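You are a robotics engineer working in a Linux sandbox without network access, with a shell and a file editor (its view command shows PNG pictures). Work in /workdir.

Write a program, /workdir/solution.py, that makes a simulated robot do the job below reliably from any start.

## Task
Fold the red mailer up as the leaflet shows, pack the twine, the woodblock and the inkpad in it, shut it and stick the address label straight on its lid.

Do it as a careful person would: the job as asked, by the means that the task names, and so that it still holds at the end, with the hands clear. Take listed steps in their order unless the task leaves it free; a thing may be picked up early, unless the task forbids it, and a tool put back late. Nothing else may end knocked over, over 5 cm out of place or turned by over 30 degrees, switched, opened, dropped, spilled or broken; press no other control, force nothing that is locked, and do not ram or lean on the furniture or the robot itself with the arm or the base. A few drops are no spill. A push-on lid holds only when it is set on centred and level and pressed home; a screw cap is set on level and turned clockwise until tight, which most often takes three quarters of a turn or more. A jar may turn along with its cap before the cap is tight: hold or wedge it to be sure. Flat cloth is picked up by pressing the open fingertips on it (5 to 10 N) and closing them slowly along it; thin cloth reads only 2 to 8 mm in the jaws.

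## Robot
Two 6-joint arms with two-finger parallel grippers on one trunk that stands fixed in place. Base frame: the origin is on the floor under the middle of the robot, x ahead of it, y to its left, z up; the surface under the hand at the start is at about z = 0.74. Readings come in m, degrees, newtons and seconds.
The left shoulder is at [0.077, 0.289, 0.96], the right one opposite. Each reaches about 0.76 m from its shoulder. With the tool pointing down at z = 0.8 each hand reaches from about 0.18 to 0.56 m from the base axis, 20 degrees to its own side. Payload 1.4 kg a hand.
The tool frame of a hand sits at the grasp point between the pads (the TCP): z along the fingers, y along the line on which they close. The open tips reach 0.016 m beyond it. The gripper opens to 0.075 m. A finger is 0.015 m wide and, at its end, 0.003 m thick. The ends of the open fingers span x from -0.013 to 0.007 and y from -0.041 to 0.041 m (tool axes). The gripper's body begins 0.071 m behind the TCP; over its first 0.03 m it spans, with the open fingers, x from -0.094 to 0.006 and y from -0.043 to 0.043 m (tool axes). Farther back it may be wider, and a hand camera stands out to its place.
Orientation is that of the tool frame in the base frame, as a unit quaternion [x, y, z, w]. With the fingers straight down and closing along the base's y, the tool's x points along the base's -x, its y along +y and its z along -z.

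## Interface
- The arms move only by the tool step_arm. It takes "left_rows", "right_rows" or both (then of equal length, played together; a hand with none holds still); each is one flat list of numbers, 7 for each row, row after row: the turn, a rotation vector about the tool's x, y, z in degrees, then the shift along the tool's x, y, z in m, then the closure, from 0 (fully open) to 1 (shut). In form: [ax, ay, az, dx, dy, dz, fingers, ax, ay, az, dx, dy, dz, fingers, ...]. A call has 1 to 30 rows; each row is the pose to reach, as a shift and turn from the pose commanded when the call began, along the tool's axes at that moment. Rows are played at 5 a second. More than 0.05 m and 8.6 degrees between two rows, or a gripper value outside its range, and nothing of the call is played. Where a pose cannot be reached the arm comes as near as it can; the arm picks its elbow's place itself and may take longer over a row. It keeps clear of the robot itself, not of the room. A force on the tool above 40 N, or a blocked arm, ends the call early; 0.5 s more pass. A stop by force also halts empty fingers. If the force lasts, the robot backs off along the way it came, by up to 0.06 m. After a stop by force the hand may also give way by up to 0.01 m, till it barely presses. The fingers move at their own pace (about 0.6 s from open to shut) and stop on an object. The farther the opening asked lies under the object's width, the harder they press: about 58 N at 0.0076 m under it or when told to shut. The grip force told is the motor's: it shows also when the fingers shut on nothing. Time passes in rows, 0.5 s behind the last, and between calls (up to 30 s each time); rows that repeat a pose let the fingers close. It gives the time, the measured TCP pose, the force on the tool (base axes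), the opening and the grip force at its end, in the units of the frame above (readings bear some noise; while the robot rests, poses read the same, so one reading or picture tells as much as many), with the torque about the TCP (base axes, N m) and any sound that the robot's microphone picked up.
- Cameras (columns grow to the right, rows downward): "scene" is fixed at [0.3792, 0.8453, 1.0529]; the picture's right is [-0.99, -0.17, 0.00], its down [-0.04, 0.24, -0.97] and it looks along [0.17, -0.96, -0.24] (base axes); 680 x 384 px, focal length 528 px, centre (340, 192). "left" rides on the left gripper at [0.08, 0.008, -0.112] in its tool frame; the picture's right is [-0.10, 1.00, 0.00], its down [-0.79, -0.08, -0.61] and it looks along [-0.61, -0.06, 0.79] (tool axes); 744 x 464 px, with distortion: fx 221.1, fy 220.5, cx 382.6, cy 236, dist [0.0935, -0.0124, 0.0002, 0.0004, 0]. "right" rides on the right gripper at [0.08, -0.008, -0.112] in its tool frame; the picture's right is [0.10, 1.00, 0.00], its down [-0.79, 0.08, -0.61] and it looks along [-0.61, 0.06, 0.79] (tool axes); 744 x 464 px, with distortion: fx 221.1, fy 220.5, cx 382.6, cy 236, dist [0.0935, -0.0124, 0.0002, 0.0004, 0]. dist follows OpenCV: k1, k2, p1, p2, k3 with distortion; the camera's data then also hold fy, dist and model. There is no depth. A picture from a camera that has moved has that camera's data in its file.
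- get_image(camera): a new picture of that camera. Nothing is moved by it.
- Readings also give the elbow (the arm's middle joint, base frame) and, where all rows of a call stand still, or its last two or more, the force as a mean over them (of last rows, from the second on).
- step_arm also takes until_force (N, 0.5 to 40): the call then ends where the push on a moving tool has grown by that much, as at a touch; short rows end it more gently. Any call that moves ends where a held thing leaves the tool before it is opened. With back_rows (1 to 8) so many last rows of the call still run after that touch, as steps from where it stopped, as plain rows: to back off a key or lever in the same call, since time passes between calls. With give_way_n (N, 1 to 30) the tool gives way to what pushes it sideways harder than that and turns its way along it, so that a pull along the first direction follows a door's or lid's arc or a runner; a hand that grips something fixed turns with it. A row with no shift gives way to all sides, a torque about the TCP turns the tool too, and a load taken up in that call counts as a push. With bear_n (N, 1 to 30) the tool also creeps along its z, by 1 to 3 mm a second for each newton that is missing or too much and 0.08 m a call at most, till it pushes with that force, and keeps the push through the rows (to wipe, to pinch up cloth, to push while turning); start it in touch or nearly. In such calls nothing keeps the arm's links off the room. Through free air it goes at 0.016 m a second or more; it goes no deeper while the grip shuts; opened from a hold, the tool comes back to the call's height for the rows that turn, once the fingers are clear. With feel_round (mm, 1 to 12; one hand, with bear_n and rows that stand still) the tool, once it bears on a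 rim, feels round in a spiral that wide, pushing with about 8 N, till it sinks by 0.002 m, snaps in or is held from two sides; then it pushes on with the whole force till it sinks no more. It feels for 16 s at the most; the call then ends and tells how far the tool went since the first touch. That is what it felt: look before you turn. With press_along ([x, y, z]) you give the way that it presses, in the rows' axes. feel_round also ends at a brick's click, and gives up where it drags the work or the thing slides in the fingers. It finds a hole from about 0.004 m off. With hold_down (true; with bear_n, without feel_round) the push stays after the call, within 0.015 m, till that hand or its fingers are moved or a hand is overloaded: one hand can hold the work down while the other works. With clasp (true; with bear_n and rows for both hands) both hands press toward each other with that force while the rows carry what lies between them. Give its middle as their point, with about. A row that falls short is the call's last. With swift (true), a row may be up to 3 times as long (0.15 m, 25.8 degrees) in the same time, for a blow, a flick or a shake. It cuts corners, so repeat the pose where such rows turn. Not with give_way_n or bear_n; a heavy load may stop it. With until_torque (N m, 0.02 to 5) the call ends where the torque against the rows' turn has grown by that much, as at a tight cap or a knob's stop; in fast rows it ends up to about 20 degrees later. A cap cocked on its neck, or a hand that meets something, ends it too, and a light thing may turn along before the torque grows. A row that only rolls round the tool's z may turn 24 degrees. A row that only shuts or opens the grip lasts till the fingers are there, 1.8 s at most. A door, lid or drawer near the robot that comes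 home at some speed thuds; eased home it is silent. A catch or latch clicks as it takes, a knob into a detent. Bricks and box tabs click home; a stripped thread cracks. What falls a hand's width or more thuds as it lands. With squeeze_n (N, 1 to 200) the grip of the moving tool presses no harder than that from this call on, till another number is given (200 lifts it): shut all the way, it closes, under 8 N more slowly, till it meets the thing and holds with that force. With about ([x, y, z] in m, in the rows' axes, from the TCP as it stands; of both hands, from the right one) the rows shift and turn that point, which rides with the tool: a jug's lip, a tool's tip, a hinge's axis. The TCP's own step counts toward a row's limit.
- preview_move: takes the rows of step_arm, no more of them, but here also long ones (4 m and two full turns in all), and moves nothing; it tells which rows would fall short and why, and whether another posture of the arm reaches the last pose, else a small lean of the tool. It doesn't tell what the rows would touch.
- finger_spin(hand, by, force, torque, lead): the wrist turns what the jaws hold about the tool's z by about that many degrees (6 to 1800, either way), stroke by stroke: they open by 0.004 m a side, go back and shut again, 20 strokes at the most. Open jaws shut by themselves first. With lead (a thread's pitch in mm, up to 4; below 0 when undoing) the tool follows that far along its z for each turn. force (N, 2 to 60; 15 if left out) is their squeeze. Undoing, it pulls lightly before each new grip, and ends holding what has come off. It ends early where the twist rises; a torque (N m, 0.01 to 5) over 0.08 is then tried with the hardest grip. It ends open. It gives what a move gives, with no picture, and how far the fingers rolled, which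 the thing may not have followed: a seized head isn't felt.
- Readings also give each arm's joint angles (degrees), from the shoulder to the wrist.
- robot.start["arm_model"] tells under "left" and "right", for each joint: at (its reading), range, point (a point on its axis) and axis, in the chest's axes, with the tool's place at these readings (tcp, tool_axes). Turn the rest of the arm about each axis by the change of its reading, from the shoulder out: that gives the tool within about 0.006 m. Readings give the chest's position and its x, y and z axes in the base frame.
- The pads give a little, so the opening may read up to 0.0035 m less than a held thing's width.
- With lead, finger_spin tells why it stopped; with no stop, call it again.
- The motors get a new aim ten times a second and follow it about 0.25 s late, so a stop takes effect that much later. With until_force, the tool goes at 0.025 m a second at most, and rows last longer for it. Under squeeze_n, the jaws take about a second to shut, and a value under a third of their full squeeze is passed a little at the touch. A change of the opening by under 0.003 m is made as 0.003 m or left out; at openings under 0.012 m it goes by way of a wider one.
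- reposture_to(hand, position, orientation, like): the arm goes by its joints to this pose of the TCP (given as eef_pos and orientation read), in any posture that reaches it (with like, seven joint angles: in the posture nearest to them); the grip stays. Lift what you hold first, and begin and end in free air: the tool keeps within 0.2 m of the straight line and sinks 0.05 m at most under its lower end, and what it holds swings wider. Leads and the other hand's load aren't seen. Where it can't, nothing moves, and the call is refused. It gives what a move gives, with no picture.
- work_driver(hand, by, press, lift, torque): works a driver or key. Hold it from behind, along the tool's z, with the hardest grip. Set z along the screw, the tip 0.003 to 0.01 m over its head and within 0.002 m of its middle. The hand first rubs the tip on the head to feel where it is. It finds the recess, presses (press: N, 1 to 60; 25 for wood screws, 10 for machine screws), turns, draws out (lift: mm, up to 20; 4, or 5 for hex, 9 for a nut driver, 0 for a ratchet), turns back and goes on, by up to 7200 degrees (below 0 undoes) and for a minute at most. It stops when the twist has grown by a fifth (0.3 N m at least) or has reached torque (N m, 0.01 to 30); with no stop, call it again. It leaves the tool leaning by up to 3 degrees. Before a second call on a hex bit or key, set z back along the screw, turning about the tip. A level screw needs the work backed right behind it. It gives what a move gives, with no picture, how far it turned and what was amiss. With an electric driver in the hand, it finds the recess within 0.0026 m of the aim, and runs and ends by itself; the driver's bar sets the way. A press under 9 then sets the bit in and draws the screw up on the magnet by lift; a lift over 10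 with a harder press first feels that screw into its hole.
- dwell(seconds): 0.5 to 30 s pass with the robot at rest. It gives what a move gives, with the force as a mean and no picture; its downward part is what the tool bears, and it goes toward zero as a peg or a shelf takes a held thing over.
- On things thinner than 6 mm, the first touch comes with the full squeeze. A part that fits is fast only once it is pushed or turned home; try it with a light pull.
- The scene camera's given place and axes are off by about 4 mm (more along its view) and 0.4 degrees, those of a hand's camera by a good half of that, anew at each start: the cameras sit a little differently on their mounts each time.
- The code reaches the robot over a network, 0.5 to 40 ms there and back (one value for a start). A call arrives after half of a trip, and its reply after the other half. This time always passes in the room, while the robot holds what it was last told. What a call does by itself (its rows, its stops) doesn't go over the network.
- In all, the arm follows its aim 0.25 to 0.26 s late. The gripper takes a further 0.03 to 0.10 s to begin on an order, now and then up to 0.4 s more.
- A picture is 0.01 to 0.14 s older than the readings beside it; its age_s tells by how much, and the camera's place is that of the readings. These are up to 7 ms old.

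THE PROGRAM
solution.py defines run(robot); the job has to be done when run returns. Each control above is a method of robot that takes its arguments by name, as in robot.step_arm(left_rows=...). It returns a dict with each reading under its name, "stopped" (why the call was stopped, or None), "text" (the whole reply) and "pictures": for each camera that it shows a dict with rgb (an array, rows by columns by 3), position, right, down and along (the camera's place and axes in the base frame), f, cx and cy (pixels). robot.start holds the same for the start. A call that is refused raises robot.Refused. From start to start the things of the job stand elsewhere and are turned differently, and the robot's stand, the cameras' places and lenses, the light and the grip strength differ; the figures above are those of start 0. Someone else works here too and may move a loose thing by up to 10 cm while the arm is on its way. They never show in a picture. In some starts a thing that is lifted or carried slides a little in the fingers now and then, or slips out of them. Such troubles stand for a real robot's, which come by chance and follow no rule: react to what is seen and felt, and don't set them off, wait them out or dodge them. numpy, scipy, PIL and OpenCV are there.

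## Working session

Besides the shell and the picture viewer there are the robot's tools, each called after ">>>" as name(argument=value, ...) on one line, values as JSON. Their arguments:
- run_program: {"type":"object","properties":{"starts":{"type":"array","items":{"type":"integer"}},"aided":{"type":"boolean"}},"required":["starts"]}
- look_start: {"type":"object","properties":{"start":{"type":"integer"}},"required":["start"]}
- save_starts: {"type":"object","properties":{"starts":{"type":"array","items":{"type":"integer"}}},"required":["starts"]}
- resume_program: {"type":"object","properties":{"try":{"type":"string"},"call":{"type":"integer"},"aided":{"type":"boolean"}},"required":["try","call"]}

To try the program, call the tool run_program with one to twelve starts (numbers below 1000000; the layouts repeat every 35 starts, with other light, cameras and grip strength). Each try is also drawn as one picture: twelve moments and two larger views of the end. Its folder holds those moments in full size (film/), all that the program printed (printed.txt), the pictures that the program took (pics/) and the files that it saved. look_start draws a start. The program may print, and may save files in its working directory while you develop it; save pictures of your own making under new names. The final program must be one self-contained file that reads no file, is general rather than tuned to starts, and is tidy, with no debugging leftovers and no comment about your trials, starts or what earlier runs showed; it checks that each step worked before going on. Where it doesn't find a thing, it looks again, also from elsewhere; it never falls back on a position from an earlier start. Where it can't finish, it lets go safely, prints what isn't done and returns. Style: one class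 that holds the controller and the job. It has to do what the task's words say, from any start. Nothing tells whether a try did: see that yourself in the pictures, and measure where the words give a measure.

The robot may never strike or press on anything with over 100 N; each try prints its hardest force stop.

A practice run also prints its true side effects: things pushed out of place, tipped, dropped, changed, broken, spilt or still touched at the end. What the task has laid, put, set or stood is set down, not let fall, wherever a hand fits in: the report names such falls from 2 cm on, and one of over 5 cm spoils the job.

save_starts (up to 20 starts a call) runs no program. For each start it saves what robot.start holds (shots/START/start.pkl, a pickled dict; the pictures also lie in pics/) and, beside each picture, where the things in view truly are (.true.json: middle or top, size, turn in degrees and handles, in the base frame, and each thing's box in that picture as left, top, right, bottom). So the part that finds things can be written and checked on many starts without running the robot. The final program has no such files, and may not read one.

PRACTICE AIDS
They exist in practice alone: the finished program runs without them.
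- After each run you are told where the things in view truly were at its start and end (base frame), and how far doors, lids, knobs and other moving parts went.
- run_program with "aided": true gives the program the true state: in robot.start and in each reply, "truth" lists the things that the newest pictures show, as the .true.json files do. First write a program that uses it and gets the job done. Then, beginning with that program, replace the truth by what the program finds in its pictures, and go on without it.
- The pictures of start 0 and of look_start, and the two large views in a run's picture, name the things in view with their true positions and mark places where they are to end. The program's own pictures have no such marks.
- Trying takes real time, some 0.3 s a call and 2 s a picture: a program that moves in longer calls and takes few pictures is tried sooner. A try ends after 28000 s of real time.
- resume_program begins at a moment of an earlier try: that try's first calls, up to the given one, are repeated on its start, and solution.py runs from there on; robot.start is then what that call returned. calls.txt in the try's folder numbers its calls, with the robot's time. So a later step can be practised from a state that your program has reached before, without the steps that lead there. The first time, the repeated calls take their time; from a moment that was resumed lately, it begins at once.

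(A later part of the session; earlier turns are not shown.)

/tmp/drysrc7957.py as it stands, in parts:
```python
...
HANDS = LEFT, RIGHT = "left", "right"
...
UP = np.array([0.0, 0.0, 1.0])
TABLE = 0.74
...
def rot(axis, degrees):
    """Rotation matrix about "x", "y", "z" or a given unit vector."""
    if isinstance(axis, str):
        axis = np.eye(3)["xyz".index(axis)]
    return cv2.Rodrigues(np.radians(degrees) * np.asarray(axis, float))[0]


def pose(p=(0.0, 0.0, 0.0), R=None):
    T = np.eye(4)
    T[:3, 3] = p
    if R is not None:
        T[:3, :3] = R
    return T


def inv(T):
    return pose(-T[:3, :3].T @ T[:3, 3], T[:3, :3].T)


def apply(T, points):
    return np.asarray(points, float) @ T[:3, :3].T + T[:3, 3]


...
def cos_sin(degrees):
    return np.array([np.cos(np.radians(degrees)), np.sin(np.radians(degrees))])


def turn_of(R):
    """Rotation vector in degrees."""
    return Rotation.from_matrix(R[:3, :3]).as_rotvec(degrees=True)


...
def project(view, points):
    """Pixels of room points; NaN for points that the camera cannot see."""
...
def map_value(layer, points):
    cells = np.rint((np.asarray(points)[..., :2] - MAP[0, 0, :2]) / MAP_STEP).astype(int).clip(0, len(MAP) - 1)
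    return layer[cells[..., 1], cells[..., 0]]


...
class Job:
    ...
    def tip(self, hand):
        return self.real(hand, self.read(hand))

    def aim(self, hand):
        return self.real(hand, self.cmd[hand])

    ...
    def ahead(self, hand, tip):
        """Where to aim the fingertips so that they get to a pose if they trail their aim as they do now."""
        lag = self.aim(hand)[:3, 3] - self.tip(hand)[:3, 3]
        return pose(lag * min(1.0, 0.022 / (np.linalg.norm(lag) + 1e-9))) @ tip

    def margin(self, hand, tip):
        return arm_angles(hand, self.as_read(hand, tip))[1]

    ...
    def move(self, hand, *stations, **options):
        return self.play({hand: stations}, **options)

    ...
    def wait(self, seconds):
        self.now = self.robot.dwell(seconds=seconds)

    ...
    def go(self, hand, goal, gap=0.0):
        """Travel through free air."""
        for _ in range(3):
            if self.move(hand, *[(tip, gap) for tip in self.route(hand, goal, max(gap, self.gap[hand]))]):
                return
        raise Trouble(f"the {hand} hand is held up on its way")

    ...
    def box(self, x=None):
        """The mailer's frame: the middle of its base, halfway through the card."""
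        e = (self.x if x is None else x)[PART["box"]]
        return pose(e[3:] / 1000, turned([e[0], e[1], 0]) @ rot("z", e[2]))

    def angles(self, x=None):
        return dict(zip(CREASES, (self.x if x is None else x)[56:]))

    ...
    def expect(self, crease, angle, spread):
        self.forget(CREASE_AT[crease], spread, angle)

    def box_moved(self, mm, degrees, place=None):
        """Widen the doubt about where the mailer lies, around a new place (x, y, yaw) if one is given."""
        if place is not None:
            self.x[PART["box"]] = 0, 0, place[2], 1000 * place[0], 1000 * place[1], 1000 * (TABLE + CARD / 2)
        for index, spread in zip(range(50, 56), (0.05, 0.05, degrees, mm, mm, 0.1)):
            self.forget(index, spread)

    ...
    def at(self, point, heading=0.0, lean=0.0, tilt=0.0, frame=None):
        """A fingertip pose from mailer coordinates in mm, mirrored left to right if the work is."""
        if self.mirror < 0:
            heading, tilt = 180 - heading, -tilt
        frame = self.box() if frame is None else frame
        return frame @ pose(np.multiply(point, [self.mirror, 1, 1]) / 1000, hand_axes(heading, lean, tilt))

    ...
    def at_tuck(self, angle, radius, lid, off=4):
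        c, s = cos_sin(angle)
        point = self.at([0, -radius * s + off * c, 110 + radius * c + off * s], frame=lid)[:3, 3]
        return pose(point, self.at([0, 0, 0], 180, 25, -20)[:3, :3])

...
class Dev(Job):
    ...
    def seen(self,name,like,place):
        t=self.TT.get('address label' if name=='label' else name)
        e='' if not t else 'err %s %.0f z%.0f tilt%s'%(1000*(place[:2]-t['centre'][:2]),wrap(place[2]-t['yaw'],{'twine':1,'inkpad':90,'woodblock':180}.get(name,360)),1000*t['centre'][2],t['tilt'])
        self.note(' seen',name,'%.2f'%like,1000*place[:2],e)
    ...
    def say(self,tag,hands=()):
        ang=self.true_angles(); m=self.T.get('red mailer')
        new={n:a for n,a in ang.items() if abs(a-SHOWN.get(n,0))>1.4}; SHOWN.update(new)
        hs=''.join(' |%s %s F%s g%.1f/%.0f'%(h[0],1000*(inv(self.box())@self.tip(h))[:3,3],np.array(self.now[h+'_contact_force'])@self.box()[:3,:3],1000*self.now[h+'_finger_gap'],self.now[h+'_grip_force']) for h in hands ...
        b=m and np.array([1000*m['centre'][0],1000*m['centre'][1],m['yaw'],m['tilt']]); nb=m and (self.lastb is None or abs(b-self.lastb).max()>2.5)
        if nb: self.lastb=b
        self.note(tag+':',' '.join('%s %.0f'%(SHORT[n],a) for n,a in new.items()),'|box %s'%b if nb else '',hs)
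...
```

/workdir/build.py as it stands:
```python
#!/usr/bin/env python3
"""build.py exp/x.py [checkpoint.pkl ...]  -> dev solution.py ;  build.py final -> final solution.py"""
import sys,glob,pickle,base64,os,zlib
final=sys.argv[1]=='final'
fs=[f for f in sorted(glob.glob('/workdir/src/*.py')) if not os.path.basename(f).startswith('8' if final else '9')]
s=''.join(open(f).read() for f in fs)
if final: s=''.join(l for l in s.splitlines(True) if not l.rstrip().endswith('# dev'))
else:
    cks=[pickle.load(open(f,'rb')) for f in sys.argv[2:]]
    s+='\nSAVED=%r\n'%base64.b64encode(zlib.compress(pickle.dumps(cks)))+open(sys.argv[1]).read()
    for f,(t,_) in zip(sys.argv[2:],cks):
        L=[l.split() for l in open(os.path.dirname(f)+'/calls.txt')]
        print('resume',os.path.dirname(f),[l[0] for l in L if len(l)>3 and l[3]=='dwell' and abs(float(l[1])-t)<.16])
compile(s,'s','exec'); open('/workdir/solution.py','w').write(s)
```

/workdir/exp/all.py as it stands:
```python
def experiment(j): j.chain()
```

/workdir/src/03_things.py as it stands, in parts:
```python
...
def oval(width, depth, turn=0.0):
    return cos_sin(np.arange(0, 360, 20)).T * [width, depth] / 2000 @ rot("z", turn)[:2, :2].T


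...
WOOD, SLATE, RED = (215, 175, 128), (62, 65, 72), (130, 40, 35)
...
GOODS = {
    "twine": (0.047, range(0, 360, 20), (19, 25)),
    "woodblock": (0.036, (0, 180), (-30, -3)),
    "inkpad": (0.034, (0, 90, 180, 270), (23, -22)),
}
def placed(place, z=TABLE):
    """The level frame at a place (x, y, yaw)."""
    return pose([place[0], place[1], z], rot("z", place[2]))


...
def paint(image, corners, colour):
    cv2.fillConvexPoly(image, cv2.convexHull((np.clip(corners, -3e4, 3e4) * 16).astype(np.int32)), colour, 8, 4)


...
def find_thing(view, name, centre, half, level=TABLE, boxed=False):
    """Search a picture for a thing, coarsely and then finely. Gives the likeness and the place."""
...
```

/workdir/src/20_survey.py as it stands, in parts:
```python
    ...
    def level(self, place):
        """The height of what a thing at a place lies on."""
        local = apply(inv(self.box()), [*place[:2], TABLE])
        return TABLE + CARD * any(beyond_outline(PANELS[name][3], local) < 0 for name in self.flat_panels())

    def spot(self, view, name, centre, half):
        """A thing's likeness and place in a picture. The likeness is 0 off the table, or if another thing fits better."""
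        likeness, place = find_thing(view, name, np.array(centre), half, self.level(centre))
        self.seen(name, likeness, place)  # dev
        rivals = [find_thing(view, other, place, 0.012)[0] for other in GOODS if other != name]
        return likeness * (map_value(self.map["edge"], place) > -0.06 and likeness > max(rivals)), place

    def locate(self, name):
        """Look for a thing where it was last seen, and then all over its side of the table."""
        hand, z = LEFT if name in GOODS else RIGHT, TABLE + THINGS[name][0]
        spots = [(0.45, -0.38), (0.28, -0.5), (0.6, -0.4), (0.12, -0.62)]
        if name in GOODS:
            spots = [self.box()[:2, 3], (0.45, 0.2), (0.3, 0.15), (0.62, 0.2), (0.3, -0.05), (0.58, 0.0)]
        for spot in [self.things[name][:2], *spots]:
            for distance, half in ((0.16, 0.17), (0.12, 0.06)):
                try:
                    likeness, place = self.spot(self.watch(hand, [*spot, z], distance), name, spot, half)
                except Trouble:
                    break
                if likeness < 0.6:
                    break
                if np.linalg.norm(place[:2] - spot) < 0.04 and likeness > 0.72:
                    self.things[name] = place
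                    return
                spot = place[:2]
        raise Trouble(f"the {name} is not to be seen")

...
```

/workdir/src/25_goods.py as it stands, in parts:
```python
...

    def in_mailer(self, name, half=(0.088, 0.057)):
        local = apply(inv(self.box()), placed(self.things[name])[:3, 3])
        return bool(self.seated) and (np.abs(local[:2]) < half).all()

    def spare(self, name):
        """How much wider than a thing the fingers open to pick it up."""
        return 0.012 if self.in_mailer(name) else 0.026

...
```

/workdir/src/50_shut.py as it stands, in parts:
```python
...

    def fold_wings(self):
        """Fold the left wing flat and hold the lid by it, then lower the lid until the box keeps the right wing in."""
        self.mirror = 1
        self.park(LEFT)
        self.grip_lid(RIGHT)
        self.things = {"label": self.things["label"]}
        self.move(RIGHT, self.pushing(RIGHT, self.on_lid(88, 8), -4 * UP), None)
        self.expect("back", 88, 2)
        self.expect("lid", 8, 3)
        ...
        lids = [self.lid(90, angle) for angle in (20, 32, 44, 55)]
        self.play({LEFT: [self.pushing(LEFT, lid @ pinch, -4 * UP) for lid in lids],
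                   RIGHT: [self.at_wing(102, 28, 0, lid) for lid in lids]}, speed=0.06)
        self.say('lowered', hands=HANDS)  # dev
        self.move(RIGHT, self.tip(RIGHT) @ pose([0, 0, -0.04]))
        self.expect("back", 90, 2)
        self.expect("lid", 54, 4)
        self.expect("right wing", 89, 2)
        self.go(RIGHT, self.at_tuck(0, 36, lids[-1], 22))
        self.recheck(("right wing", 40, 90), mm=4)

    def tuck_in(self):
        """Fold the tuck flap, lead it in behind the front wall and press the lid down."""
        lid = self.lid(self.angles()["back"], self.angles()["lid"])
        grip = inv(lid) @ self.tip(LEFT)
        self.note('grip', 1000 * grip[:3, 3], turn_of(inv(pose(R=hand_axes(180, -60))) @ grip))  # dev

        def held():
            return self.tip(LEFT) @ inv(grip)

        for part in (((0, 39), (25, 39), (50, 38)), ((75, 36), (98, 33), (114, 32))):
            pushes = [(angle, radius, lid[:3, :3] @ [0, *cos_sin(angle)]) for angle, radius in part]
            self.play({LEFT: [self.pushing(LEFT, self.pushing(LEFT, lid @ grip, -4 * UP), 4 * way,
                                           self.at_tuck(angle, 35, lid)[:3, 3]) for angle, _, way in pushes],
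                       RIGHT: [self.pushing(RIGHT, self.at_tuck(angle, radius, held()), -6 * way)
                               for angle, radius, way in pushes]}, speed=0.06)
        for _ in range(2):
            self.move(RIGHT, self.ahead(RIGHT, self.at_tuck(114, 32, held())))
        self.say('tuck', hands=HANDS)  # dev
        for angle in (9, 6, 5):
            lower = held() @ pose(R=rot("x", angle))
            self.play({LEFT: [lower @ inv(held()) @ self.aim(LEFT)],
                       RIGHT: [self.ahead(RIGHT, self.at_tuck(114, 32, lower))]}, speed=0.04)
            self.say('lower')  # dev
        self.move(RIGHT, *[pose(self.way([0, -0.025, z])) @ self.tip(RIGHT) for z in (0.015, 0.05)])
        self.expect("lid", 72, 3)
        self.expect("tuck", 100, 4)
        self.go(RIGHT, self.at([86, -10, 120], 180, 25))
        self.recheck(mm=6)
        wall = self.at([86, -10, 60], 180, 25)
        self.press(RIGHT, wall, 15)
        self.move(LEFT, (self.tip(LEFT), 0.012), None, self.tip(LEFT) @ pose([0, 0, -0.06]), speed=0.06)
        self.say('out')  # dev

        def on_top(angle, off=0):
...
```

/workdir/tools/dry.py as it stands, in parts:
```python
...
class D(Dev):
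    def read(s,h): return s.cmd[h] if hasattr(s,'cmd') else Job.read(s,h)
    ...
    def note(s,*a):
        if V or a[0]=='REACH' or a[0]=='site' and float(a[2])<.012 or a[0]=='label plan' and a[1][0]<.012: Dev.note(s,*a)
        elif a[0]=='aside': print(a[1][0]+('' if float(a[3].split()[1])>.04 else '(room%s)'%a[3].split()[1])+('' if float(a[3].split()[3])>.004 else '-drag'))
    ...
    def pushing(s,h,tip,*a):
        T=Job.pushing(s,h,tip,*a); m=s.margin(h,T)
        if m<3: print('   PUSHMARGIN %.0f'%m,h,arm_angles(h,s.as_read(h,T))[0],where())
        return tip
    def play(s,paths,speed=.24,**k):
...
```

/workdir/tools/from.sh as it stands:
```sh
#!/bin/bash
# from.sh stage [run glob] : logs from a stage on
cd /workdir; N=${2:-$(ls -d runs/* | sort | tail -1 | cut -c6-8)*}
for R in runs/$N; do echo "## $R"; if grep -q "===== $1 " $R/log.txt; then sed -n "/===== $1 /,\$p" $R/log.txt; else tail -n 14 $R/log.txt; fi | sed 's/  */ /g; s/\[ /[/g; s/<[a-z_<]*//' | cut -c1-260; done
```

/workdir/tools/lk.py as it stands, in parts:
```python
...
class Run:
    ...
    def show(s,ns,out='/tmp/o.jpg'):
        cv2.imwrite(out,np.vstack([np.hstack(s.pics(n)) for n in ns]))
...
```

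```bash
cd /workdir && python3 - <<'EOF'
p='src/20_survey.py'; s=open(p).read()
a=s.index('    def spot('); b=s.index('    def locate(')
s=s[:a]+'''    def in_mailer(self, place, half=(0.088, 0.057)):
        local = apply(inv(self.box()), [*place[:2], TABLE])
        return bool(self.seated) and (np.abs(local[:2]) < half).all()

    def spot(self, view, name, centre, half):
        """A thing's likeness and place in a picture. Finds off the table, or of another thing, are passed over."""
        view, ground = dict(view, rgb=view["rgb"].copy()), (self.level(centre), self.in_mailer(centre))
        for _ in GOODS:
            likeness, place = find_thing(view, name, np.array(centre), half, *ground)
            self.seen(name, likeness, place)  # dev
            rivals = [find_thing(view, other, place, 0.012, *ground)[0] for other in GOODS if other != name]
            if map_value(self.map["edge"], place) > -0.06 and likeness > max(rivals):
                return likeness, place
            patch = project(view, apply(placed(place, TABLE + 0.02), np.c_[oval(54, 54), np.zeros(18)]))
            paint(view["rgb"], np.nan_to_num(patch), RED)
        return 0.0, place

'''+s[b:]
open(p,'w').write(s)
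p='src/25_goods.py'; s=open(p).read()
a=s.index('    def in_mailer('); b=s.index('    def spare(')
s=s[:a]+s[b:]
s=s.replace('self.in_mailer(name','self.in_mailer(self.things[name]')
open(p,'w').write(s)
from tools.lk import *
R=Run('055*'); j=R.j; j.box_moved(1,1,[.445,-.047,-100]); j.seated={1:1}; j.seen=lambda *a:0
for n in (97,102,104,111,113,114,115,116,118,119,122,123):
    v=R.view(n); out=[]
    for name in GOODS:
        l,p=j.spot(v,name,np.array([.445,-.047]),.17)
        loc=1000*apply(inv(placed([.445,-.047,-100])),[*p[:2],TABLE])[:2]
        out.append('%s %.2f %s'%(name[:3],l,loc))
    print(n,*out)
EOF
```

```text
97 twi 0.00 [46 168] woo 0.42 [146 187] ink 0.47 [125 51]
102 twi 0.87 [18 24] woo 0.50 [-135 96] ink 0.33 [-120 -14]
104 twi 0.88 [20 23] woo 0.53 [-127 102] ink 0.00 [-114 -17]
111 twi 0.88 [18 21] woo 0.29 [-133 86] ink 0.00 [-126 -34]
113 twi 0.88 [20 23] woo 0.84 [-32 -6] ink 0.00 [-137 108]
114 twi 0.89 [16 23] woo 0.82 [-35 -5] ink 0.00 [161 126]
115 twi 0.88 [18 23] woo 0.84 [-33 -5] ink 0.00 [159 129]
116 twi 0.88 [17 24] woo 0.83 [-34 -4] ink 0.00 [160 127]
118 twi 0.00 [-111 52] woo 0.89 [-31 -6] ink 0.00 [-105 67]
119 twi 0.87 [18 24] woo 0.83 [-33 -5] ink 0.00 [152 132]
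122 twi 0.85 [18 24] woo 0.82 [-33 -3] ink 0.00 [-109 19]
123 twi 0.87 [20 23] woo 0.78 [-31 -5] ink 0.00 [-93 89]
```

```bash
cd /workdir && python3 build.py exp/all.py runs/055_start18/ck_08.pkl
```

```text
resume runs/055_start18 ['329']
```

>>> resume_program(try="055_start18", call=329, aided=true)

```text
start 18: the program ran to its end; ended at 639 s after 90 calls; force stops 4, the hardest at 44 N; side effects: kit box right roll is still touched; kit box right dust is still touched; picture: runs/056_start18/film.png
truly, at the start (base frame, m): red mailer middle [0.412, -0.105, 0.741], turned -5.0 degrees; twine middle [0.256, 0.166, 0.749], turned -22.0 degrees; red mailer inside top [0.412, -0.101, 0.743], turned -5.0 degrees; woodblock middle [0.309, 0.249, 0.749], turned 77.0 degrees; inkpad middle [0.532, 0.226, 0.749], turned -88.0 degrees; address label middle [0.517, -0.427, 0.815], turned -65.0 degrees; red mailer left lid wing middle [0.328, 0.073, 0.741], turned to 0.0 degrees (shut 90.0, open 0.0); red mailer left front ear middle [0.296, -0.18, 0.741], turned to -0.0 degrees (shut 90.0, open 0.0); red mailer front wall middle [0.405, -0.19, 0.741], turned to 0.0 degrees (shut 90.0, open 0.0); red mailer lid middle [0.425, 0.064, 0.741], turned to -0.0 degrees (shut 90.0, open 0.0); red mailer left back ear middle [0.309, -0.012, 0.741], turned to 0.0 degrees (shut 90.0, open 0.0); red mailer left outer wall middle [0.295, -0.095, 0.741], turned to -0.0 degrees (shut 90.0, open 0.0); red mailer tuck flap middle [0.432, 0.144, 0.741], turned to -0.0 degrees (shut 90.0, open 0.0); red mailer left wall top middle [0.262, -0.093, 0.741], turned to 0.0 degrees (shut 90.0, open 0.0); red mailer left inner wall middle [0.231, -0.09, 0.741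], turned to 0.0 degrees (shut 90.0, open 0.0); red mailer back wall middle [0.419, -0.019, 0.741], turned to -0.0 degrees (shut 90.0, open 0.0)
truly, at the end (base frame, m): red mailer middle [0.536, -0.011, 0.741], turned -83.0 degrees; woodblock middle [0.528, 0.019, 0.752], turned 6.0 degrees; address label middle [0.517, -0.427, 0.815], turned -65.0 degrees; red mailer right wall top middle [0.546, -0.096, 0.8], turned to 85.5 degrees (shut 90.0, open 0.0); red mailer right lid wing middle [0.541, -0.089, 0.793], turned to 88.5 degrees (shut 90.0, open 0.0); red mailer right outer wall middle [0.546, -0.099, 0.771], turned to 89.5 degrees (shut 90.0, open 0.0); red mailer right inner wall middle [0.546, -0.092, 0.772], turned to 93.8 degrees (shut 90.0, open 0.0); red mailer left front ear middle [0.495, 0.07, 0.769], turned to 89.5 degrees (shut 90.0, open 0.0); red mailer left wall top middle [0.527, 0.073, 0.8], turned to 89.3 degrees (shut 90.0, open 0.0); red mailer left lid wing middle [0.524, 0.06, 0.794], turned to 103.3 degrees (shut 90.0, open 0.0); red mailer left outer wall middle [0.526, 0.077, 0.771], turned to 89.5 degrees (shut 90.0, open 0.0); red mailer left inner wall middle [0.527, 0.069, 0.771], turned to 89.9 degrees (shut 90.0, open 0.0); red mailer lid middle [0.538, -0.011, 0.813], turned to 74.0 degrees (shut 90.0, open 0.0); red mailer front wall middle [0.48, -0.018, 0.77], turned to 89.6 degrees (shut 90.0, open 0.0); red mailer tuck flap middle [0.461, -0.02, 0.833], turned to 1.6 degrees (shut 90.0, open 0.0); red mailer back wall middle [0.592, -0.005, 0.771], turned to 91.3 degrees (shut 90.0, open 0.0)
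truly, parts that move: red mailer left lid wing turns from 90 (shut) to 0 (open) degrees: 0 at the start, 0 to 172 on the way, 103.3 at the end; red mailer left front ear turns from 90 (shut) to 0 (open) degrees: -0 at the start, -0 to 89.6 on the way, 89.5 at the end; red mailer front wall turns from 90 (shut) to 0 (open) degrees: 0 at the start, 0 to 89.6 on the way, 89.6 at the end; red mailer lid turns from 90 (shut) to 0 (open) degrees: -0 at the start, -14.2 to 83.7 on the way, 74 at the end; red mailer left back ear turns from 90 (shut) to 0 (open) degrees: 0 at the start, 0 to 0 on the way, 0 at the end; red mailer left outer wall turns from 90 (shut) to 0 (open) degrees: -0 at the start, -0 to 89.9 on the way, 89.5 at the end; red mailer tuck flap turns from 90 (shut) to 0 (open) degrees: -0 at the start, -0 to 11.2 on the way, 1.6 at the end; red mailer left wall top turns from 90 (shut) to 0 (open) degrees: 0 at the start, 0 to 89.4 on the way, 89.3 at the end
```

```bash
cd /workdir && tools/from.sh 8
```

```text
## runs/056_start18
[517] ===== 8 pack the woodblock real 0
[521] seen woodblock 0.83 [303 250] err [-6 1] 0 z749 tilt0
[521] pack woodblock ease 0.028 0 34
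[526] seen woodblock 0.84 [304 249] err [-5 0] 1 z749 tilt0
[529] gripped: front 90 back 89 lid -14 Linner 97 Router 90 Rtop 85 |l [-265 -186 3] F[0 2 0] g35.1/57
[530] lifted: |l [-265 -186 37] F[0 -0 -2] g35.1/57
[539] down: Lfe 90 Louter 90 Ltop 82 Rfe 90 Rinner 94 |l [-31 -3 5] F[-3 -3 4] g35.1/57
[544] seen woodblock 0.86 [444 -14] err [-4 1] 2 z752 tilt0
[544] pack woodblock ease 0.001 0 34
[546] ===== 9 pack the inkpad real 43
[550] seen inkpad 0.92 [550 233] err [-4 2] 1 z749 tilt0
[550] pack inkpad ease 0.074 0 14
[553] seen inkpad 0.87 [549 234] err [-5 3] 0 z749 tilt0
[556] gripped: |l [-292 59 3] F[-1 -3 -0] g32.8/56
[557] lifted: |l [-292 58 36] F[1 -1 -2] g32.8/57
[568] down: |l [24 -23 6] F[0 -0 3] g32.8/57
[574] seen inkpad 0.80 [416 -65] err [-3 1] 2 z752 tilt0
[574] pack inkpad ease 0.004 270 20
[576] ===== 10 fold the wings real 82
[588] grip: |r [56 74 122] F[-1 3 1] g2.0/57
[602] pinch: lid 4 Lwing 172 |l [-58 48 126] F[-3 -3 -1] g3.9/57
[607] wing: Rwing 98 |box [444 -52 -99 0] |r [79 28 123] F[4 -1 -0] g0.0/39
[610] lowered: lid 52 Rwing 102 |l [-58 -3 96] F[-2 -0 2] g3.9/57 |r [77 -15 73] F[4 -1 2] g0.0/39
[614] look#130 fold_wings err [-3 3 1] Rwing 84/88
[616] ===== 11 shut the lid real 144
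[616] grip [-62 -3 69] [-1 1 1]
 !![622] stopped in row 1 (right hand): the force on the tool passed its limit at 41 N ; tuck_in
[622] tuck: lid 79 tuck 2 Rwing 89 |box [484 -38 -94 3] |l [-79 23 71] F[-3 4 -1] g5.5/57 |r [-22 -10 88] F[4 -5 14] g0.0/39
 !![624] stopped in row 6 (right hand): the force on the tool passed its limit at 42 N ; tuck_in
[624] lower: lid 83 Ltop 86 Linner 93 |box [501 -29 -92 2] 
 !![625] stopped in row 5 (right hand): the force on the tool passed its limit at 40 N ; tuck_in
[625] lower: Ltop 89 Linner 90 |box [519 -21 -88 1] 
 !![627] stopped in row 5 (right hand): the force on the tool passed its limit at 44 N ; tuck_in
[627] lower: |box [544 -9 -83 0] 
[630] look#132 tuck_in err [-6 2 0] tuck 100/2
[639] out: lid 74 Lwing 103 |box [536 -11 -83 0] 
[639] REACH right [26 69 18 81 66 -68] -8.14394862468059 rows_to
[639] EXC Trouble('the right arm cannot reach that far') ['experiment: def experiment(j): j.chain()', 'tuck_in: self.move(RIGHT, raised(wall, 0.09), on_top(55, 20))']
[639] END real 185: front 90 back 91 lid 74 tuck 2 Lfe 90 Louter 90 Ltop 89 Linner 90 Lwing 103 Router 90 Rtop 86 Rinner 94 Rwing 88 
 rel twi [23 26 14] 145 t1 woo [-31 -4 12] 89 t0 ink [24 -24 12] 0 t0 add [411 -70 75] 18 t0
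```

```bash
cd /workdir && ls runs/056_start18 runs/056_start18/film && tail -n 32 runs/056_start18/calls.txt | cut -c1-150 && python3 - <<'EOF'
from tools.lk import *
R=Run('056*'); R.show([130,132])
EOF
```

```text
runs/056_start18:
calls.txt
ck_09.pkl
ck_10.pkl
ck_11.pkl
end_left.jpg
end_right.jpg
end_scene.jpg
film
film.png
log.txt
looks.pkl
pics
printed.txt
solution.py

runs/056_start18/film:
00_477s.png
01_502s.png
02_502s.png
03_529s.png
04_563s.png
05_596s.png
06_596s.png
07_596s.png
08_628s.png
09_639s.png
10_639s.png
11_639s.png
388 595.8 s get_image
389 599.6 s step_arm
390 600.7 s step_arm
391 601.9 s step_arm
392 603.6 s step_arm
393 604.3 s step_arm
394 607.4 s step_arm
395 609.6 s step_arm
396 610.3 s step_arm
397 614.2 s step_arm
398 614.2 s get_image
399 614.2 s get_image
400 616.5 s dwell
401 618.7 s step_arm
402 620.4 s step_arm
403 621.1 s step_arm
404 622.1 s step_arm
405 623.8 s step_arm
406 625.3 s step_arm
407 626.8 s step_arm
408 627.7 s step_arm
409 629.9 s step_arm
410 629.9 s get_image
411 629.9 s get_image
412 633.8 s step_arm
413 634.5 s step_arm
414 635.2 s step_arm
415 637.0 s step_arm
416 639.1 s step_arm
417 639.1 s get_image
418 639.2 s get_image
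419 639.2 s get_image
```

View /tmp/o.jpg

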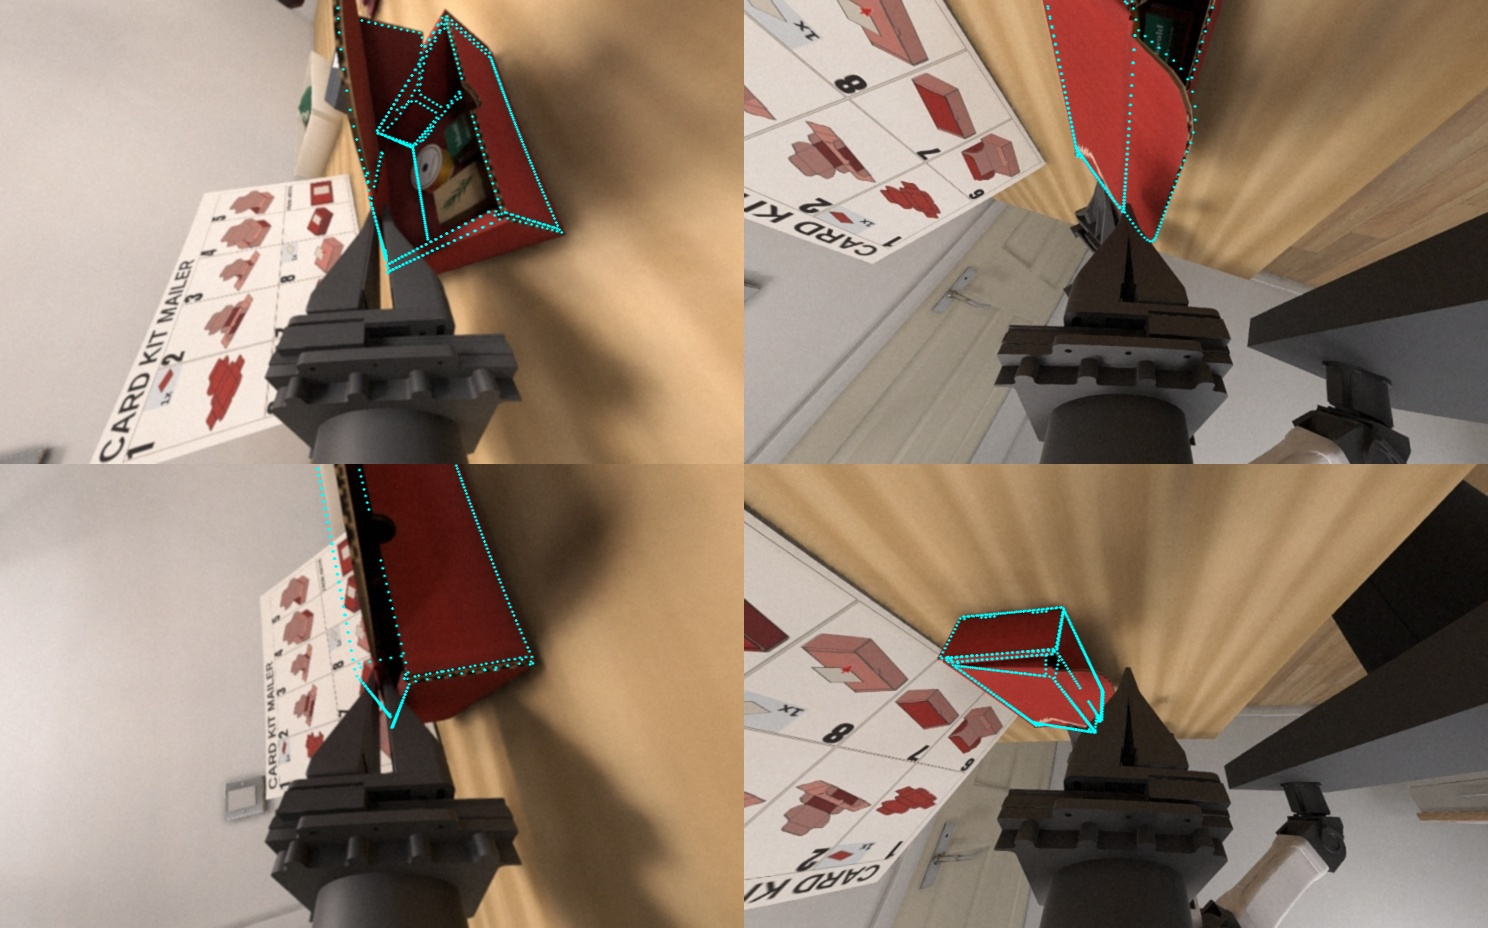

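```bash
cd /workdir && ls exp | head -80 | tr '\n' ' ' && cat > exp/t1.py <<'EOF'
def experiment(j):
    self=j
    lid = self.lid(self.angles()["back"], self.angles()["lid"])
    grip = inv(lid) @ self.tip(LEFT)
    j.note(self.angles()["back"], self.angles()["lid"], self.angles()["tuck"])
    def held(): return self.tip(LEFT) @ inv(grip)
    for angle,radius,fl,fr in ((0,39,2,1),(10,39,4,2),(20,39,5,3),(30,39,6,3),(40,39,6,4),(50,38,6,4),(62,37,6,4),(75,36,6,5),(87,35,6,5),(98,33,6,6),(114,32,6,6)):
        way=lid[:3, :3] @ [0, *cos_sin(angle)]
        self.play({LEFT: [self.pushing(LEFT, self.pushing(LEFT, lid @ grip, -4 * UP), fl * way, self.at_tuck(angle, 35, lid)[:3, 3])],
                   RIGHT: [self.pushing(RIGHT, self.at_tuck(angle, radius, lid), -fr * way)]}, speed=0.06)
        j.say('a%d'%angle,hands=HANDS); j.note('   want',1000*(inv(j.box())@self.at_tuck(angle, radius, lid))[:3,3],'held',turn_of(inv(lid)@held()))
EOF
python3 build.py exp/t1.py runs/056_start18/ck_11.pkl
```

```text
all.py cal_part.py calib.py e1.py e10.py e11.py e12.py e13.py e14.py e15.py e16.py e17.py e18.py e19.py e2.py e20.py e21.py e22.py e23.py e24.py e3.py e4.py e5.py e6.py e7.py e8.py e9.py fit2.pkl fit25.pkl fit29.pkl fit3.pkl resume runs/056_start18 ['400']
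```

>>> resume_program(try="056_start18", call=400, aided=true)

```text
start 18: the program ran to its end; ended at 626 s after 14 calls; force stops 0; side effects: kit box lid is still touched; kit box left dust is still touched; picture: runs/057_start18/film.png
truly, at the start (base frame, m): red mailer middle [0.412, -0.105, 0.741], turned -5.0 degrees; twine middle [0.256, 0.166, 0.749], turned -22.0 degrees; red mailer inside top [0.412, -0.101, 0.743], turned -5.0 degrees; woodblock middle [0.309, 0.249, 0.749], turned 77.0 degrees; inkpad middle [0.532, 0.226, 0.749], turned -88.0 degrees; address label middle [0.517, -0.427, 0.815], turned -65.0 degrees; red mailer left lid wing middle [0.328, 0.073, 0.741], turned to 0.0 degrees (shut 90.0, open 0.0); red mailer left front ear middle [0.296, -0.18, 0.741], turned to -0.0 degrees (shut 90.0, open 0.0); red mailer front wall middle [0.405, -0.19, 0.741], turned to 0.0 degrees (shut 90.0, open 0.0); red mailer lid middle [0.425, 0.064, 0.741], turned to -0.0 degrees (shut 90.0, open 0.0); red mailer left back ear middle [0.309, -0.012, 0.741], turned to 0.0 degrees (shut 90.0, open 0.0); red mailer left outer wall middle [0.295, -0.095, 0.741], turned to -0.0 degrees (shut 90.0, open 0.0); red mailer tuck flap middle [0.432, 0.144, 0.741], turned to -0.0 degrees (shut 90.0, open 0.0); red mailer left wall top middle [0.262, -0.093, 0.741], turned to 0.0 degrees (shut 90.0, open 0.0); red mailer left inner wall middle [0.231, -0.09, 0.741], turned to 0.0 degrees (shut 90.0, open 0.0); red mailer back wall middle [0.419, -0.019, 0.741], turned to -0.0 degrees (shut 90.0, open 0.0)
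truly, at the end (base frame, m): red mailer middle [0.456, -0.049, 0.743], turned -97.0 degrees; twine middle [0.477, -0.072, 0.753], turned 50.0 degrees; red mailer inside top [0.46, -0.05, 0.744], turned -97.0 degrees; woodblock middle [0.454, -0.018, 0.753], turned -7.0 degrees; inkpad middle [0.427, -0.07, 0.753], turned -96.0 degrees; address label middle [0.517, -0.427, 0.815], turned -65.0 degrees; red mailer tuck flap middle [0.391, -0.042, 0.857], turned to 1.7 degrees (shut 90.0, open 0.0); red mailer left lid wing middle [0.467, 0.006, 0.821], turned to 172.0 degrees (shut 90.0, open 0.0); red mailer left wall top middle [0.467, 0.035, 0.801], turned to 82.3 degrees (shut 90.0, open 0.0); red mailer left inner wall middle [0.466, 0.031, 0.773], turned to 96.9 degrees (shut 90.0, open 0.0); red mailer left outer wall middle [0.466, 0.038, 0.772], turned to 89.6 degrees (shut 90.0, open 0.0); red mailer left front ear middle [0.434, 0.039, 0.771], turned to 89.5 degrees (shut 90.0, open 0.0); red mailer lid middle [0.463, -0.05, 0.823], turned to 64.8 degrees (shut 90.0, open 0.0); red mailer front wall middle [0.4, -0.043, 0.772], turned to 89.6 degrees (shut 90.0, open 0.0); red mailer right lid wing middle [0.444, -0.126, 0.805], turned to 88.2 degrees (shut 90.0, open 0.0); red mailer right wall top middle [0.447, -0.134, 0.801], turned to 85.4 degrees (shut 90.0, open 0.0)
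truly, parts that move: red mailer left lid wing turns from 90 (shut) to 0 (open) degrees: 0 at the start, 0 to 172 on the way, 172 at the end; red mailer left front ear turns from 90 (shut) to 0 (open) degrees: -0 at the start, -0 to 89.5 on the way, 89.5 at the end; red mailer front wall turns from 90 (shut) to 0 (open) degrees: 0 at the start, 0 to 89.6 on the way, 89.6 at the end; red mailer lid turns from 90 (shut) to 0 (open) degrees: -0 at the start, -14.1 to 64.8 on the way, 64.8 at the end; red mailer left back ear turns from 90 (shut) to 0 (open) degrees: 0 at the start, 0 to 0 on the way, 0 at the end; red mailer left outer wall turns from 90 (shut) to 0 (open) degrees: -0 at the start, -0 to 89.6 on the way, 89.6 at the end; red mailer tuck flap turns from 90 (shut) to 0 (open) degrees: -0 at the start, -0 to 15.1 on the way, 1.7 at the end; red mailer left wall top turns from 90 (shut) to 0 (open) degrees: 0 at the start, 0 to 82.3 on the way, 82.3 at the end
```

```bash
cd /workdir && cat $(ls -d runs/* | sort | tail -1)/log.txt
```

```text
[617] 90.60092811275858 53.80493941339139 0.18337570312717863
[618] a0: front 90 back 91 lid 52 tuck 2 Lfe 90 Louter 90 Ltop 82 Linner 97 Lwing 172 Rwing 88   |l [-63 -1 95] F[0 -1 3] g3.5/57 |r [-0 -63 148] F[-1 2 2] g0.0/42
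[618]    want [0 -63 147] held [-0 0 0]
[619] a10: tuck 7   |l [-63 -2 96] F[-0 -0 1] g3.5/57 |r [-1 -65 144] F[-1 1 3] g0.0/42
[619]    want [-0 -67 142] held [-0 0 0]
[619] a20: tuck 13   |l [-63 -2 95] F[-1 -1 0] g3.9/57 |r [-1 -66 139] F[1 1 5] g0.0/42
[619]    want [0 -70 136] held [-0 0 0]
[620] a30:    |l [-62 -3 95] F[0 -3 1] g3.9/57 |r [-3 -64 135] F[1 0 5] g0.0/42
[620]    want [0 -72 129] held [-0 0 0]
[621] a40: lid 54 tuck 15   |l [-62 -4 94] F[0 -0 -0] g3.9/58 |r [-4 -63 130] F[-2 2 6] g0.0/42
[621]    want [0 -73 123] held [1 -0 -0]
[622] a50:  |box [441 -52 -100 0]  |l [-61 -6 93] F[0 2 0] g3.9/57 |r [-7 -57 125] F[1 0 9] g0.0/42
[622]    want [0 -71 116] held [1 -0 -1]
[622] a62: tuck 6   |l [-60 -8 92] F[-1 -4 -0] g3.9/57 |r [-9 -50 122] F[2 0 9] g0.0/42
[622]    want [0 -68 109] held [1 -1 -1]
[623] a75: lid 57 tuck 2 Rtop 85 |box [438 -52 -100 0]  |l [-60 -9 91] F[-0 0 1] g3.9/57 |r [-7 -45 117] F[3 -4 13] g0.0/42
[623]    want [0 -64 102] held [2 -1 -1]
[624] a87: lid 60 |box [444 -51 -99 0]  |l [-61 -7 88] F[-1 4 -0] g4.3/57 |r [-8 -42 111] F[4 -7 15] g0.0/42
[624]    want [0 -59 97] held [3 0 -2]
[624] a98: lid 62 |box [449 -50 -98 0]  |l [-62 -4 87] F[-1 4 0] g4.3/57 |r [-8 -36 109] F[2 -9 16] g0.0/42
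[624]    want [0 -52 94] held [4 1 -3]
[626] a114: lid 65 |box [456 -49 -97 1]  |l [-64 1 84] F[-2 6 0] g4.3/57 |r [-8 -30 106] F[5 -11 17] g0.0/42
[626]    want [0 -44 91] held [5 3 -3]
[626] END real 19: front 90 lid 65 tuck 2 Lfe 90 Louter 90 Ltop 82 Linner 97 Lwing 172 Rtop 85 Rwing 88  
  rel twi [20 24 13] 147 t1 woo [-31 -6 13] 90 t1 ink [24 -26 13] 1 t1 add [368 107 75] 32 t0
```

```bash
cd /workdir && cat > exp/t1.py <<'EOF'
def experiment(j):
    self=j
    lid = self.lid(self.angles()["back"], self.angles()["lid"])
    grip = inv(lid) @ self.tip(LEFT)
    def held(): return self.tip(LEFT) @ inv(grip)
    def at_tuck(angle, radius, lid, off=3):
        c, s = cos_sin(angle)
        point = self.at([0, -radius * s + off * c, 110 + radius * c + off * s], frame=lid)[:3, 3]
        return pose(point, self.at([0, 0, 0], 180, 25, np.interp(angle,(0,114),(15,-40)))[:3, :3])
    self.move(RIGHT,at_tuck(0,44,lid,15))
    for angle,radius,f in ((0,44,1),(15,44,5),(30,44,6),(45,44,6.5),(60,43,7),(75,42,7.5),(90,40,8),(105,38,8.5),(120,36,9),(130,34,9.5),(130,34,9.5),(130,34,9.5),(114,32,4),(114,32,4)):
        way=lid[:3, :3] @ [0, *cos_sin(angle)]
        self.play({LEFT: [self.pushing(LEFT, self.pushing(LEFT, lid @ grip, -4 * UP), .8*f * way, at_tuck(angle, radius, lid)[:3, 3])],
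                   RIGHT: [self.pushing(RIGHT, at_tuck(angle, radius, lid), -f * way)]}, speed=0.06)
        j.say('a%d'%angle,hands=HANDS); j.note('   want',1000*(inv(j.box())@at_tuck(angle, radius, lid))[:3,3],'held',turn_of(inv(lid)@held()),'m %.0f'%self.margin(RIGHT,self.aim(RIGHT)))
EOF
python3 build.py exp/t1.py runs/056_start18/ck_11.pkl; cat > tools/last.sh <<'EOF'
#!/bin/bash
cd /workdir; N=$(ls -d runs/* | sort | tail -1 | cut -c6-8); for R in runs/$N*; do echo "## $R"; tail -n ${1:-70} $R/log.txt | sed 's/  */ /g; s/\[ /[/g; s/<[a-z_<]*//' | cut -c1-260; done
EOF
chmod +x tools/last.sh
```

```text
resume runs/056_start18 ['400']
```

>>> resume_program(try="056_start18", call=400, aided=true)

```text
start 18: the program ran to its end; ended at 630 s after 18 calls; force stops 0; side effects: kit box lid is still touched; kit box flap is still touched; kit box left dust is still touched; picture: runs/058_start18/film.png
truly, at the start (base frame, m): red mailer middle [0.412, -0.105, 0.741], turned -5.0 degrees; twine middle [0.256, 0.166, 0.749], turned -22.0 degrees; red mailer inside top [0.412, -0.101, 0.743], turned -5.0 degrees; woodblock middle [0.309, 0.249, 0.749], turned 77.0 degrees; inkpad middle [0.532, 0.226, 0.749], turned -88.0 degrees; address label middle [0.517, -0.427, 0.815], turned -65.0 degrees; red mailer left lid wing middle [0.328, 0.073, 0.741], turned to 0.0 degrees (shut 90.0, open 0.0); red mailer left front ear middle [0.296, -0.18, 0.741], turned to -0.0 degrees (shut 90.0, open 0.0); red mailer front wall middle [0.405, -0.19, 0.741], turned to 0.0 degrees (shut 90.0, open 0.0); red mailer lid middle [0.425, 0.064, 0.741], turned to -0.0 degrees (shut 90.0, open 0.0); red mailer left back ear middle [0.309, -0.012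, 0.741], turned to 0.0 degrees (shut 90.0, open 0.0); red mailer left outer wall middle [0.295, -0.095, 0.741], turned to -0.0 degrees (shut 90.0, open 0.0); red mailer tuck flap middle [0.432, 0.144, 0.741], turned to -0.0 degrees (shut 90.0, open 0.0); red mailer left wall top middle [0.262, -0.093, 0.741], turned to 0.0 degrees (shut 90.0, open 0.0); red mailer left inner wall middle [0.231, -0.09, 0.741], turned to 0.0 degrees (shut 90.0, open 0.0); red mailer back wall middle [0.419, -0.019, 0.741], turned to -0.0 degrees (shut 90.0, open 0.0)
truly, at the end (base frame, m): red mailer middle [0.444, -0.054, 0.744], turned -97.0 degrees; twine middle [0.466, -0.077, 0.755], turned 50.0 degrees; red mailer inside top [0.448, -0.055, 0.745], turned -97.0 degrees; woodblock middle [0.443, -0.022, 0.753], turned -8.0 degrees; inkpad middle [0.417, -0.074, 0.755], turned -97.0 degrees; address label middle [0.517, -0.427, 0.815], turned -65.0 degrees; red mailer tuck flap middle [0.408, -0.047, 0.84], turned to 121.2 degrees (shut 90.0, open 0.0); red mailer left lid wing middle [0.459, 0.002, 0.83], turned to 172.0 degrees (shut 90.0, open 0.0); red mailer left wall top middle [0.455, 0.032, 0.8], turned to 82.3 degrees (shut 90.0, open 0.0); red mailer lid middle [0.454, -0.053, 0.834], turned to 53.1 degrees (shut 90.0, open 0.0); red mailer left inner wall middle [0.454, 0.027, 0.772], turned to 96.9 degrees (shut 90.0, open 0.0); red mailer front wall middle [0.388, -0.046, 0.772], turned to 89.6 degrees (shut 90.0, open 0.0); red mailer left outer wall middle [0.455, 0.034, 0.771], turned to 89.6 degrees (shut 90.0, open 0.0); red mailer left front ear middle [0.423, 0.035, 0.769], turned to 89.5 degrees (shut 90.0, open 0.0); red mailer right lid wing middle [0.432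, -0.129, 0.819], turned to 87.9 degrees (shut 90.0, open 0.0); red mailer right wall top middle [0.433, -0.137, 0.804], turned to 85.4 degrees (shut 90.0, open 0.0)
truly, parts that move: red mailer left lid wing turns from 90 (shut) to 0 (open) degrees: 0 at the start, 0 to 172 on the way, 172 at the end; red mailer left front ear turns from 90 (shut) to 0 (open) degrees: -0 at the start, -0 to 89.5 on the way, 89.5 at the end; red mailer front wall turns from 90 (shut) to 0 (open) degrees: 0 at the start, 0 to 89.6 on the way, 89.6 at the end; red mailer lid turns from 90 (shut) to 0 (open) degrees: -0 at the start, -0 to 54.4 on the way, 53.1 at the end; red mailer left back ear turns from 90 (shut) to 0 (open) degrees: 0 at the start, 0 to 0 on the way, 0 at the end; red mailer left outer wall turns from 90 (shut) to 0 (open) degrees: -0 at the start, -0 to 89.6 on the way, 89.6 at the end; red mailer tuck flap turns from 90 (shut) to 0 (open) degrees: -0 at the start, -0 to 145 on the way, 121.2 at the end; red mailer left wall top turns from 90 (shut) to 0 (open) degrees: 0 at the start, 0 to 82.3 on the way, 82.3 at the end
```

```bash
cd /workdir && tools/last.sh
```

```text
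## runs/058_start18
[620] a0: front 90 back 91 lid 52 tuck 4 Lfe 90 Louter 90 Ltop 82 Linner 97 Lwing 172 Rwing 88 |l [-63 -2 95] F[-1 0 4] g3.5/57 |r [0 -68 149] F[-2 4 2] g0.0/42
[620] want [-0 -68 150] held [0 0 0] m 30
[620] a15: tuck 17 |l [-62 -3 95] F[0 -0 1] g3.9/57 |r [2 -75 139] F[-2 5 4] g0.0/42
[620] want [0 -74 140] held [0 0 -0] m 40
[621] a30: lid 54 tuck 29 |l [-61 -4 94] F[-1 2 -1] g3.9/57 |r [3 -79 127] F[-2 4 3] g0.0/42
[621] want [0 -77 129] held [1 0 -1] m 50
[622] a45: tuck 46 |l [-61 -4 94] F[-0 3 -0] g3.9/58 |r [3 -78 114] F[-2 1 5] g0.0/42
[622] want [0 -77 117] held [1 0 -0] m 61
[623] a60: tuck 63 Rtop 85 |l [-60 -4 94] F[0 6 -1] g3.9/57 |r [5 -74 104] F[-2 0 3] g0.0/42
[623] want [0 -74 106] held [1 -0 -1] m 57
[624] a75: tuck 80 |l [-60 -5 94] F[-0 1 -0] g3.9/57 |r [5 -67 94] F[-1 0 3] g0.0/42
[624] want [0 -68 97] held [1 -0 -1] m 51
[624] a90: tuck 95 |l [-60 -5 94] F[0 7 1] g3.9/57 |r [6 -58 88] F[1 -3 4] g0.0/42
[624] want [0 -59 91] held [1 -0 -1] m 47
[625] a105: tuck 112 |l [-61 -6 94] F[-1 5 2] g3.9/57 |r [4 -47 87] F[1 -3 3] g0.0/41
[625] want [0 -50 87] held [1 -0 -1] m 43
[626] a120: tuck 127 |l [-60 -5 93] F[-2 4 5] g3.5/57 |r [4 -36 88] F[-0 -4 1] g0.0/42
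[626] want [-0 -40 86] held [1 -0 -0] m 41
[627] a130: tuck 144 |l [-60 -6 94] F[-1 5 3] g3.5/57 |r [5 -27 92] F[4 -6 -2] g0.0/42
[627] want [-0 -34 87] held [1 -0 -1] m 42
[627] a130: tuck 145 |l [-60 -6 94] F[-1 5 4] g3.5/57 |r [5 -26 92] F[3 -4 -1] g0.0/42
[627] want [-0 -34 87] held [1 -0 -1] m 42
[628] a130: |l [-60 -6 94] F[-1 4 4] g3.5/57 |r [5 -26 92] F[3 -5 -1] g0.0/42
[628] want [-0 -34 87] held [1 -0 -1] m 42
[629] a114: tuck 122 |l [-61 -5 94] F[1 0 2] g3.5/57 |r [3 -41 92] F[-2 -1 0] g0.0/42
[629] want [-0 -43 91] held [0 -0 -0] m 41
[630] a114: |l [-61 -5 94] F[1 1 2] g3.5/57 |r [3 -41 92] F[-2 0 -1] g0.0/42
[630] want [-0 -43 91] held [0 -0 -0] m 41
[630] END real 21: front 90 lid 53 tuck 121 Lfe 90 Louter 90 Ltop 82 Linner 97 Lwing 172 Rtop 85 Rwing 88 
 rel twi [20 25 15] 147 t1 woo [-32 -5 13] 89 t1 ink [23 -24 15] 0 t1 add [361 118 75] 32 t0
```

```bash
cd /workdir && python3 - <<'EOF'
p='src/50_shut.py'; s=open(p).read()
a=s.index('    def at_tuck('); b=s.index('    def fold_wings(')
s=s[:a]+'''    def at_tuck(self, angle, radius, lid, off=3):
        """Fingertips behind the tuck flap that is folded by an angle. They roll along with it."""
        c, s = cos_sin(angle)
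        point = self.at([0, -radius * s + off * c, 110 + radius * c + off * s], frame=lid)[:3, 3]
        return pose(point, self.at([0, 0, 0], 180, 25, np.interp(angle, (0, 114), (15, -40)))[:3, :3])

'''+s[b:]
s=s.replace('self.go(RIGHT, self.at_tuck(0, 36, lids[-1], 22))','self.go(RIGHT, self.at_tuck(0, 44, lids[-1], 22))')
a=s.index('        for part in (((0, 39)'); b=s.index('        self.move(RIGHT, *[pose(self.way([0, -0.025')
s=s[:a]+'''        pushes = [(self.at_tuck(angle, radius, lid), force * lid[:3, :3] @ [0, *cos_sin(angle)]) for angle, radius, force in
                  ((0, 43, 1), (15, 43, 4), (45, 43, 5), (75, 42, 6), (105, 39, 6), (125, 37, 7), (140, 36, 7))]
        self.play({LEFT: [self.pushing(LEFT, self.pushing(LEFT, lid @ grip, -4 * UP), 0.8 * force, tip[:3, 3])
                          for tip, force in pushes],
                   RIGHT: [self.pushing(RIGHT, tip, -force) for tip, force in pushes]}, speed=0.06)
        self.wait(2)
        self.say('over', hands=HANDS)  # dev
        self.play({LEFT: [self.pushing(LEFT, lid @ grip, -4 * UP)], RIGHT: [self.at_tuck(120, 32, lid)]}, speed=0.06)
        self.move(RIGHT, self.ahead(RIGHT, self.at_tuck(118, 32, held())))
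        self.say('tuck', hands=HANDS)  # dev
        for angle in (9, 6, 5):
            lower = held() @ pose(R=rot("x", angle))
            self.play({LEFT: [lower @ inv(held()) @ self.aim(LEFT)],
                       RIGHT: [self.ahead(RIGHT, self.at_tuck(109 + angle, 31, lower))]}, speed=0.04)
            self.say('lower', hands=HANDS)  # dev
'''+s[b:]
s=s.replace('''        self.expect("lid", 72, 3)
''','''        self.say('off')  # dev
        self.expect("lid", 72, 3)
''')
open(p,'w').write(s)
EOF
python3 build.py exp/all.py runs/056_start18/ck_11.pkl
```

```text
resume runs/056_start18 ['400']
```

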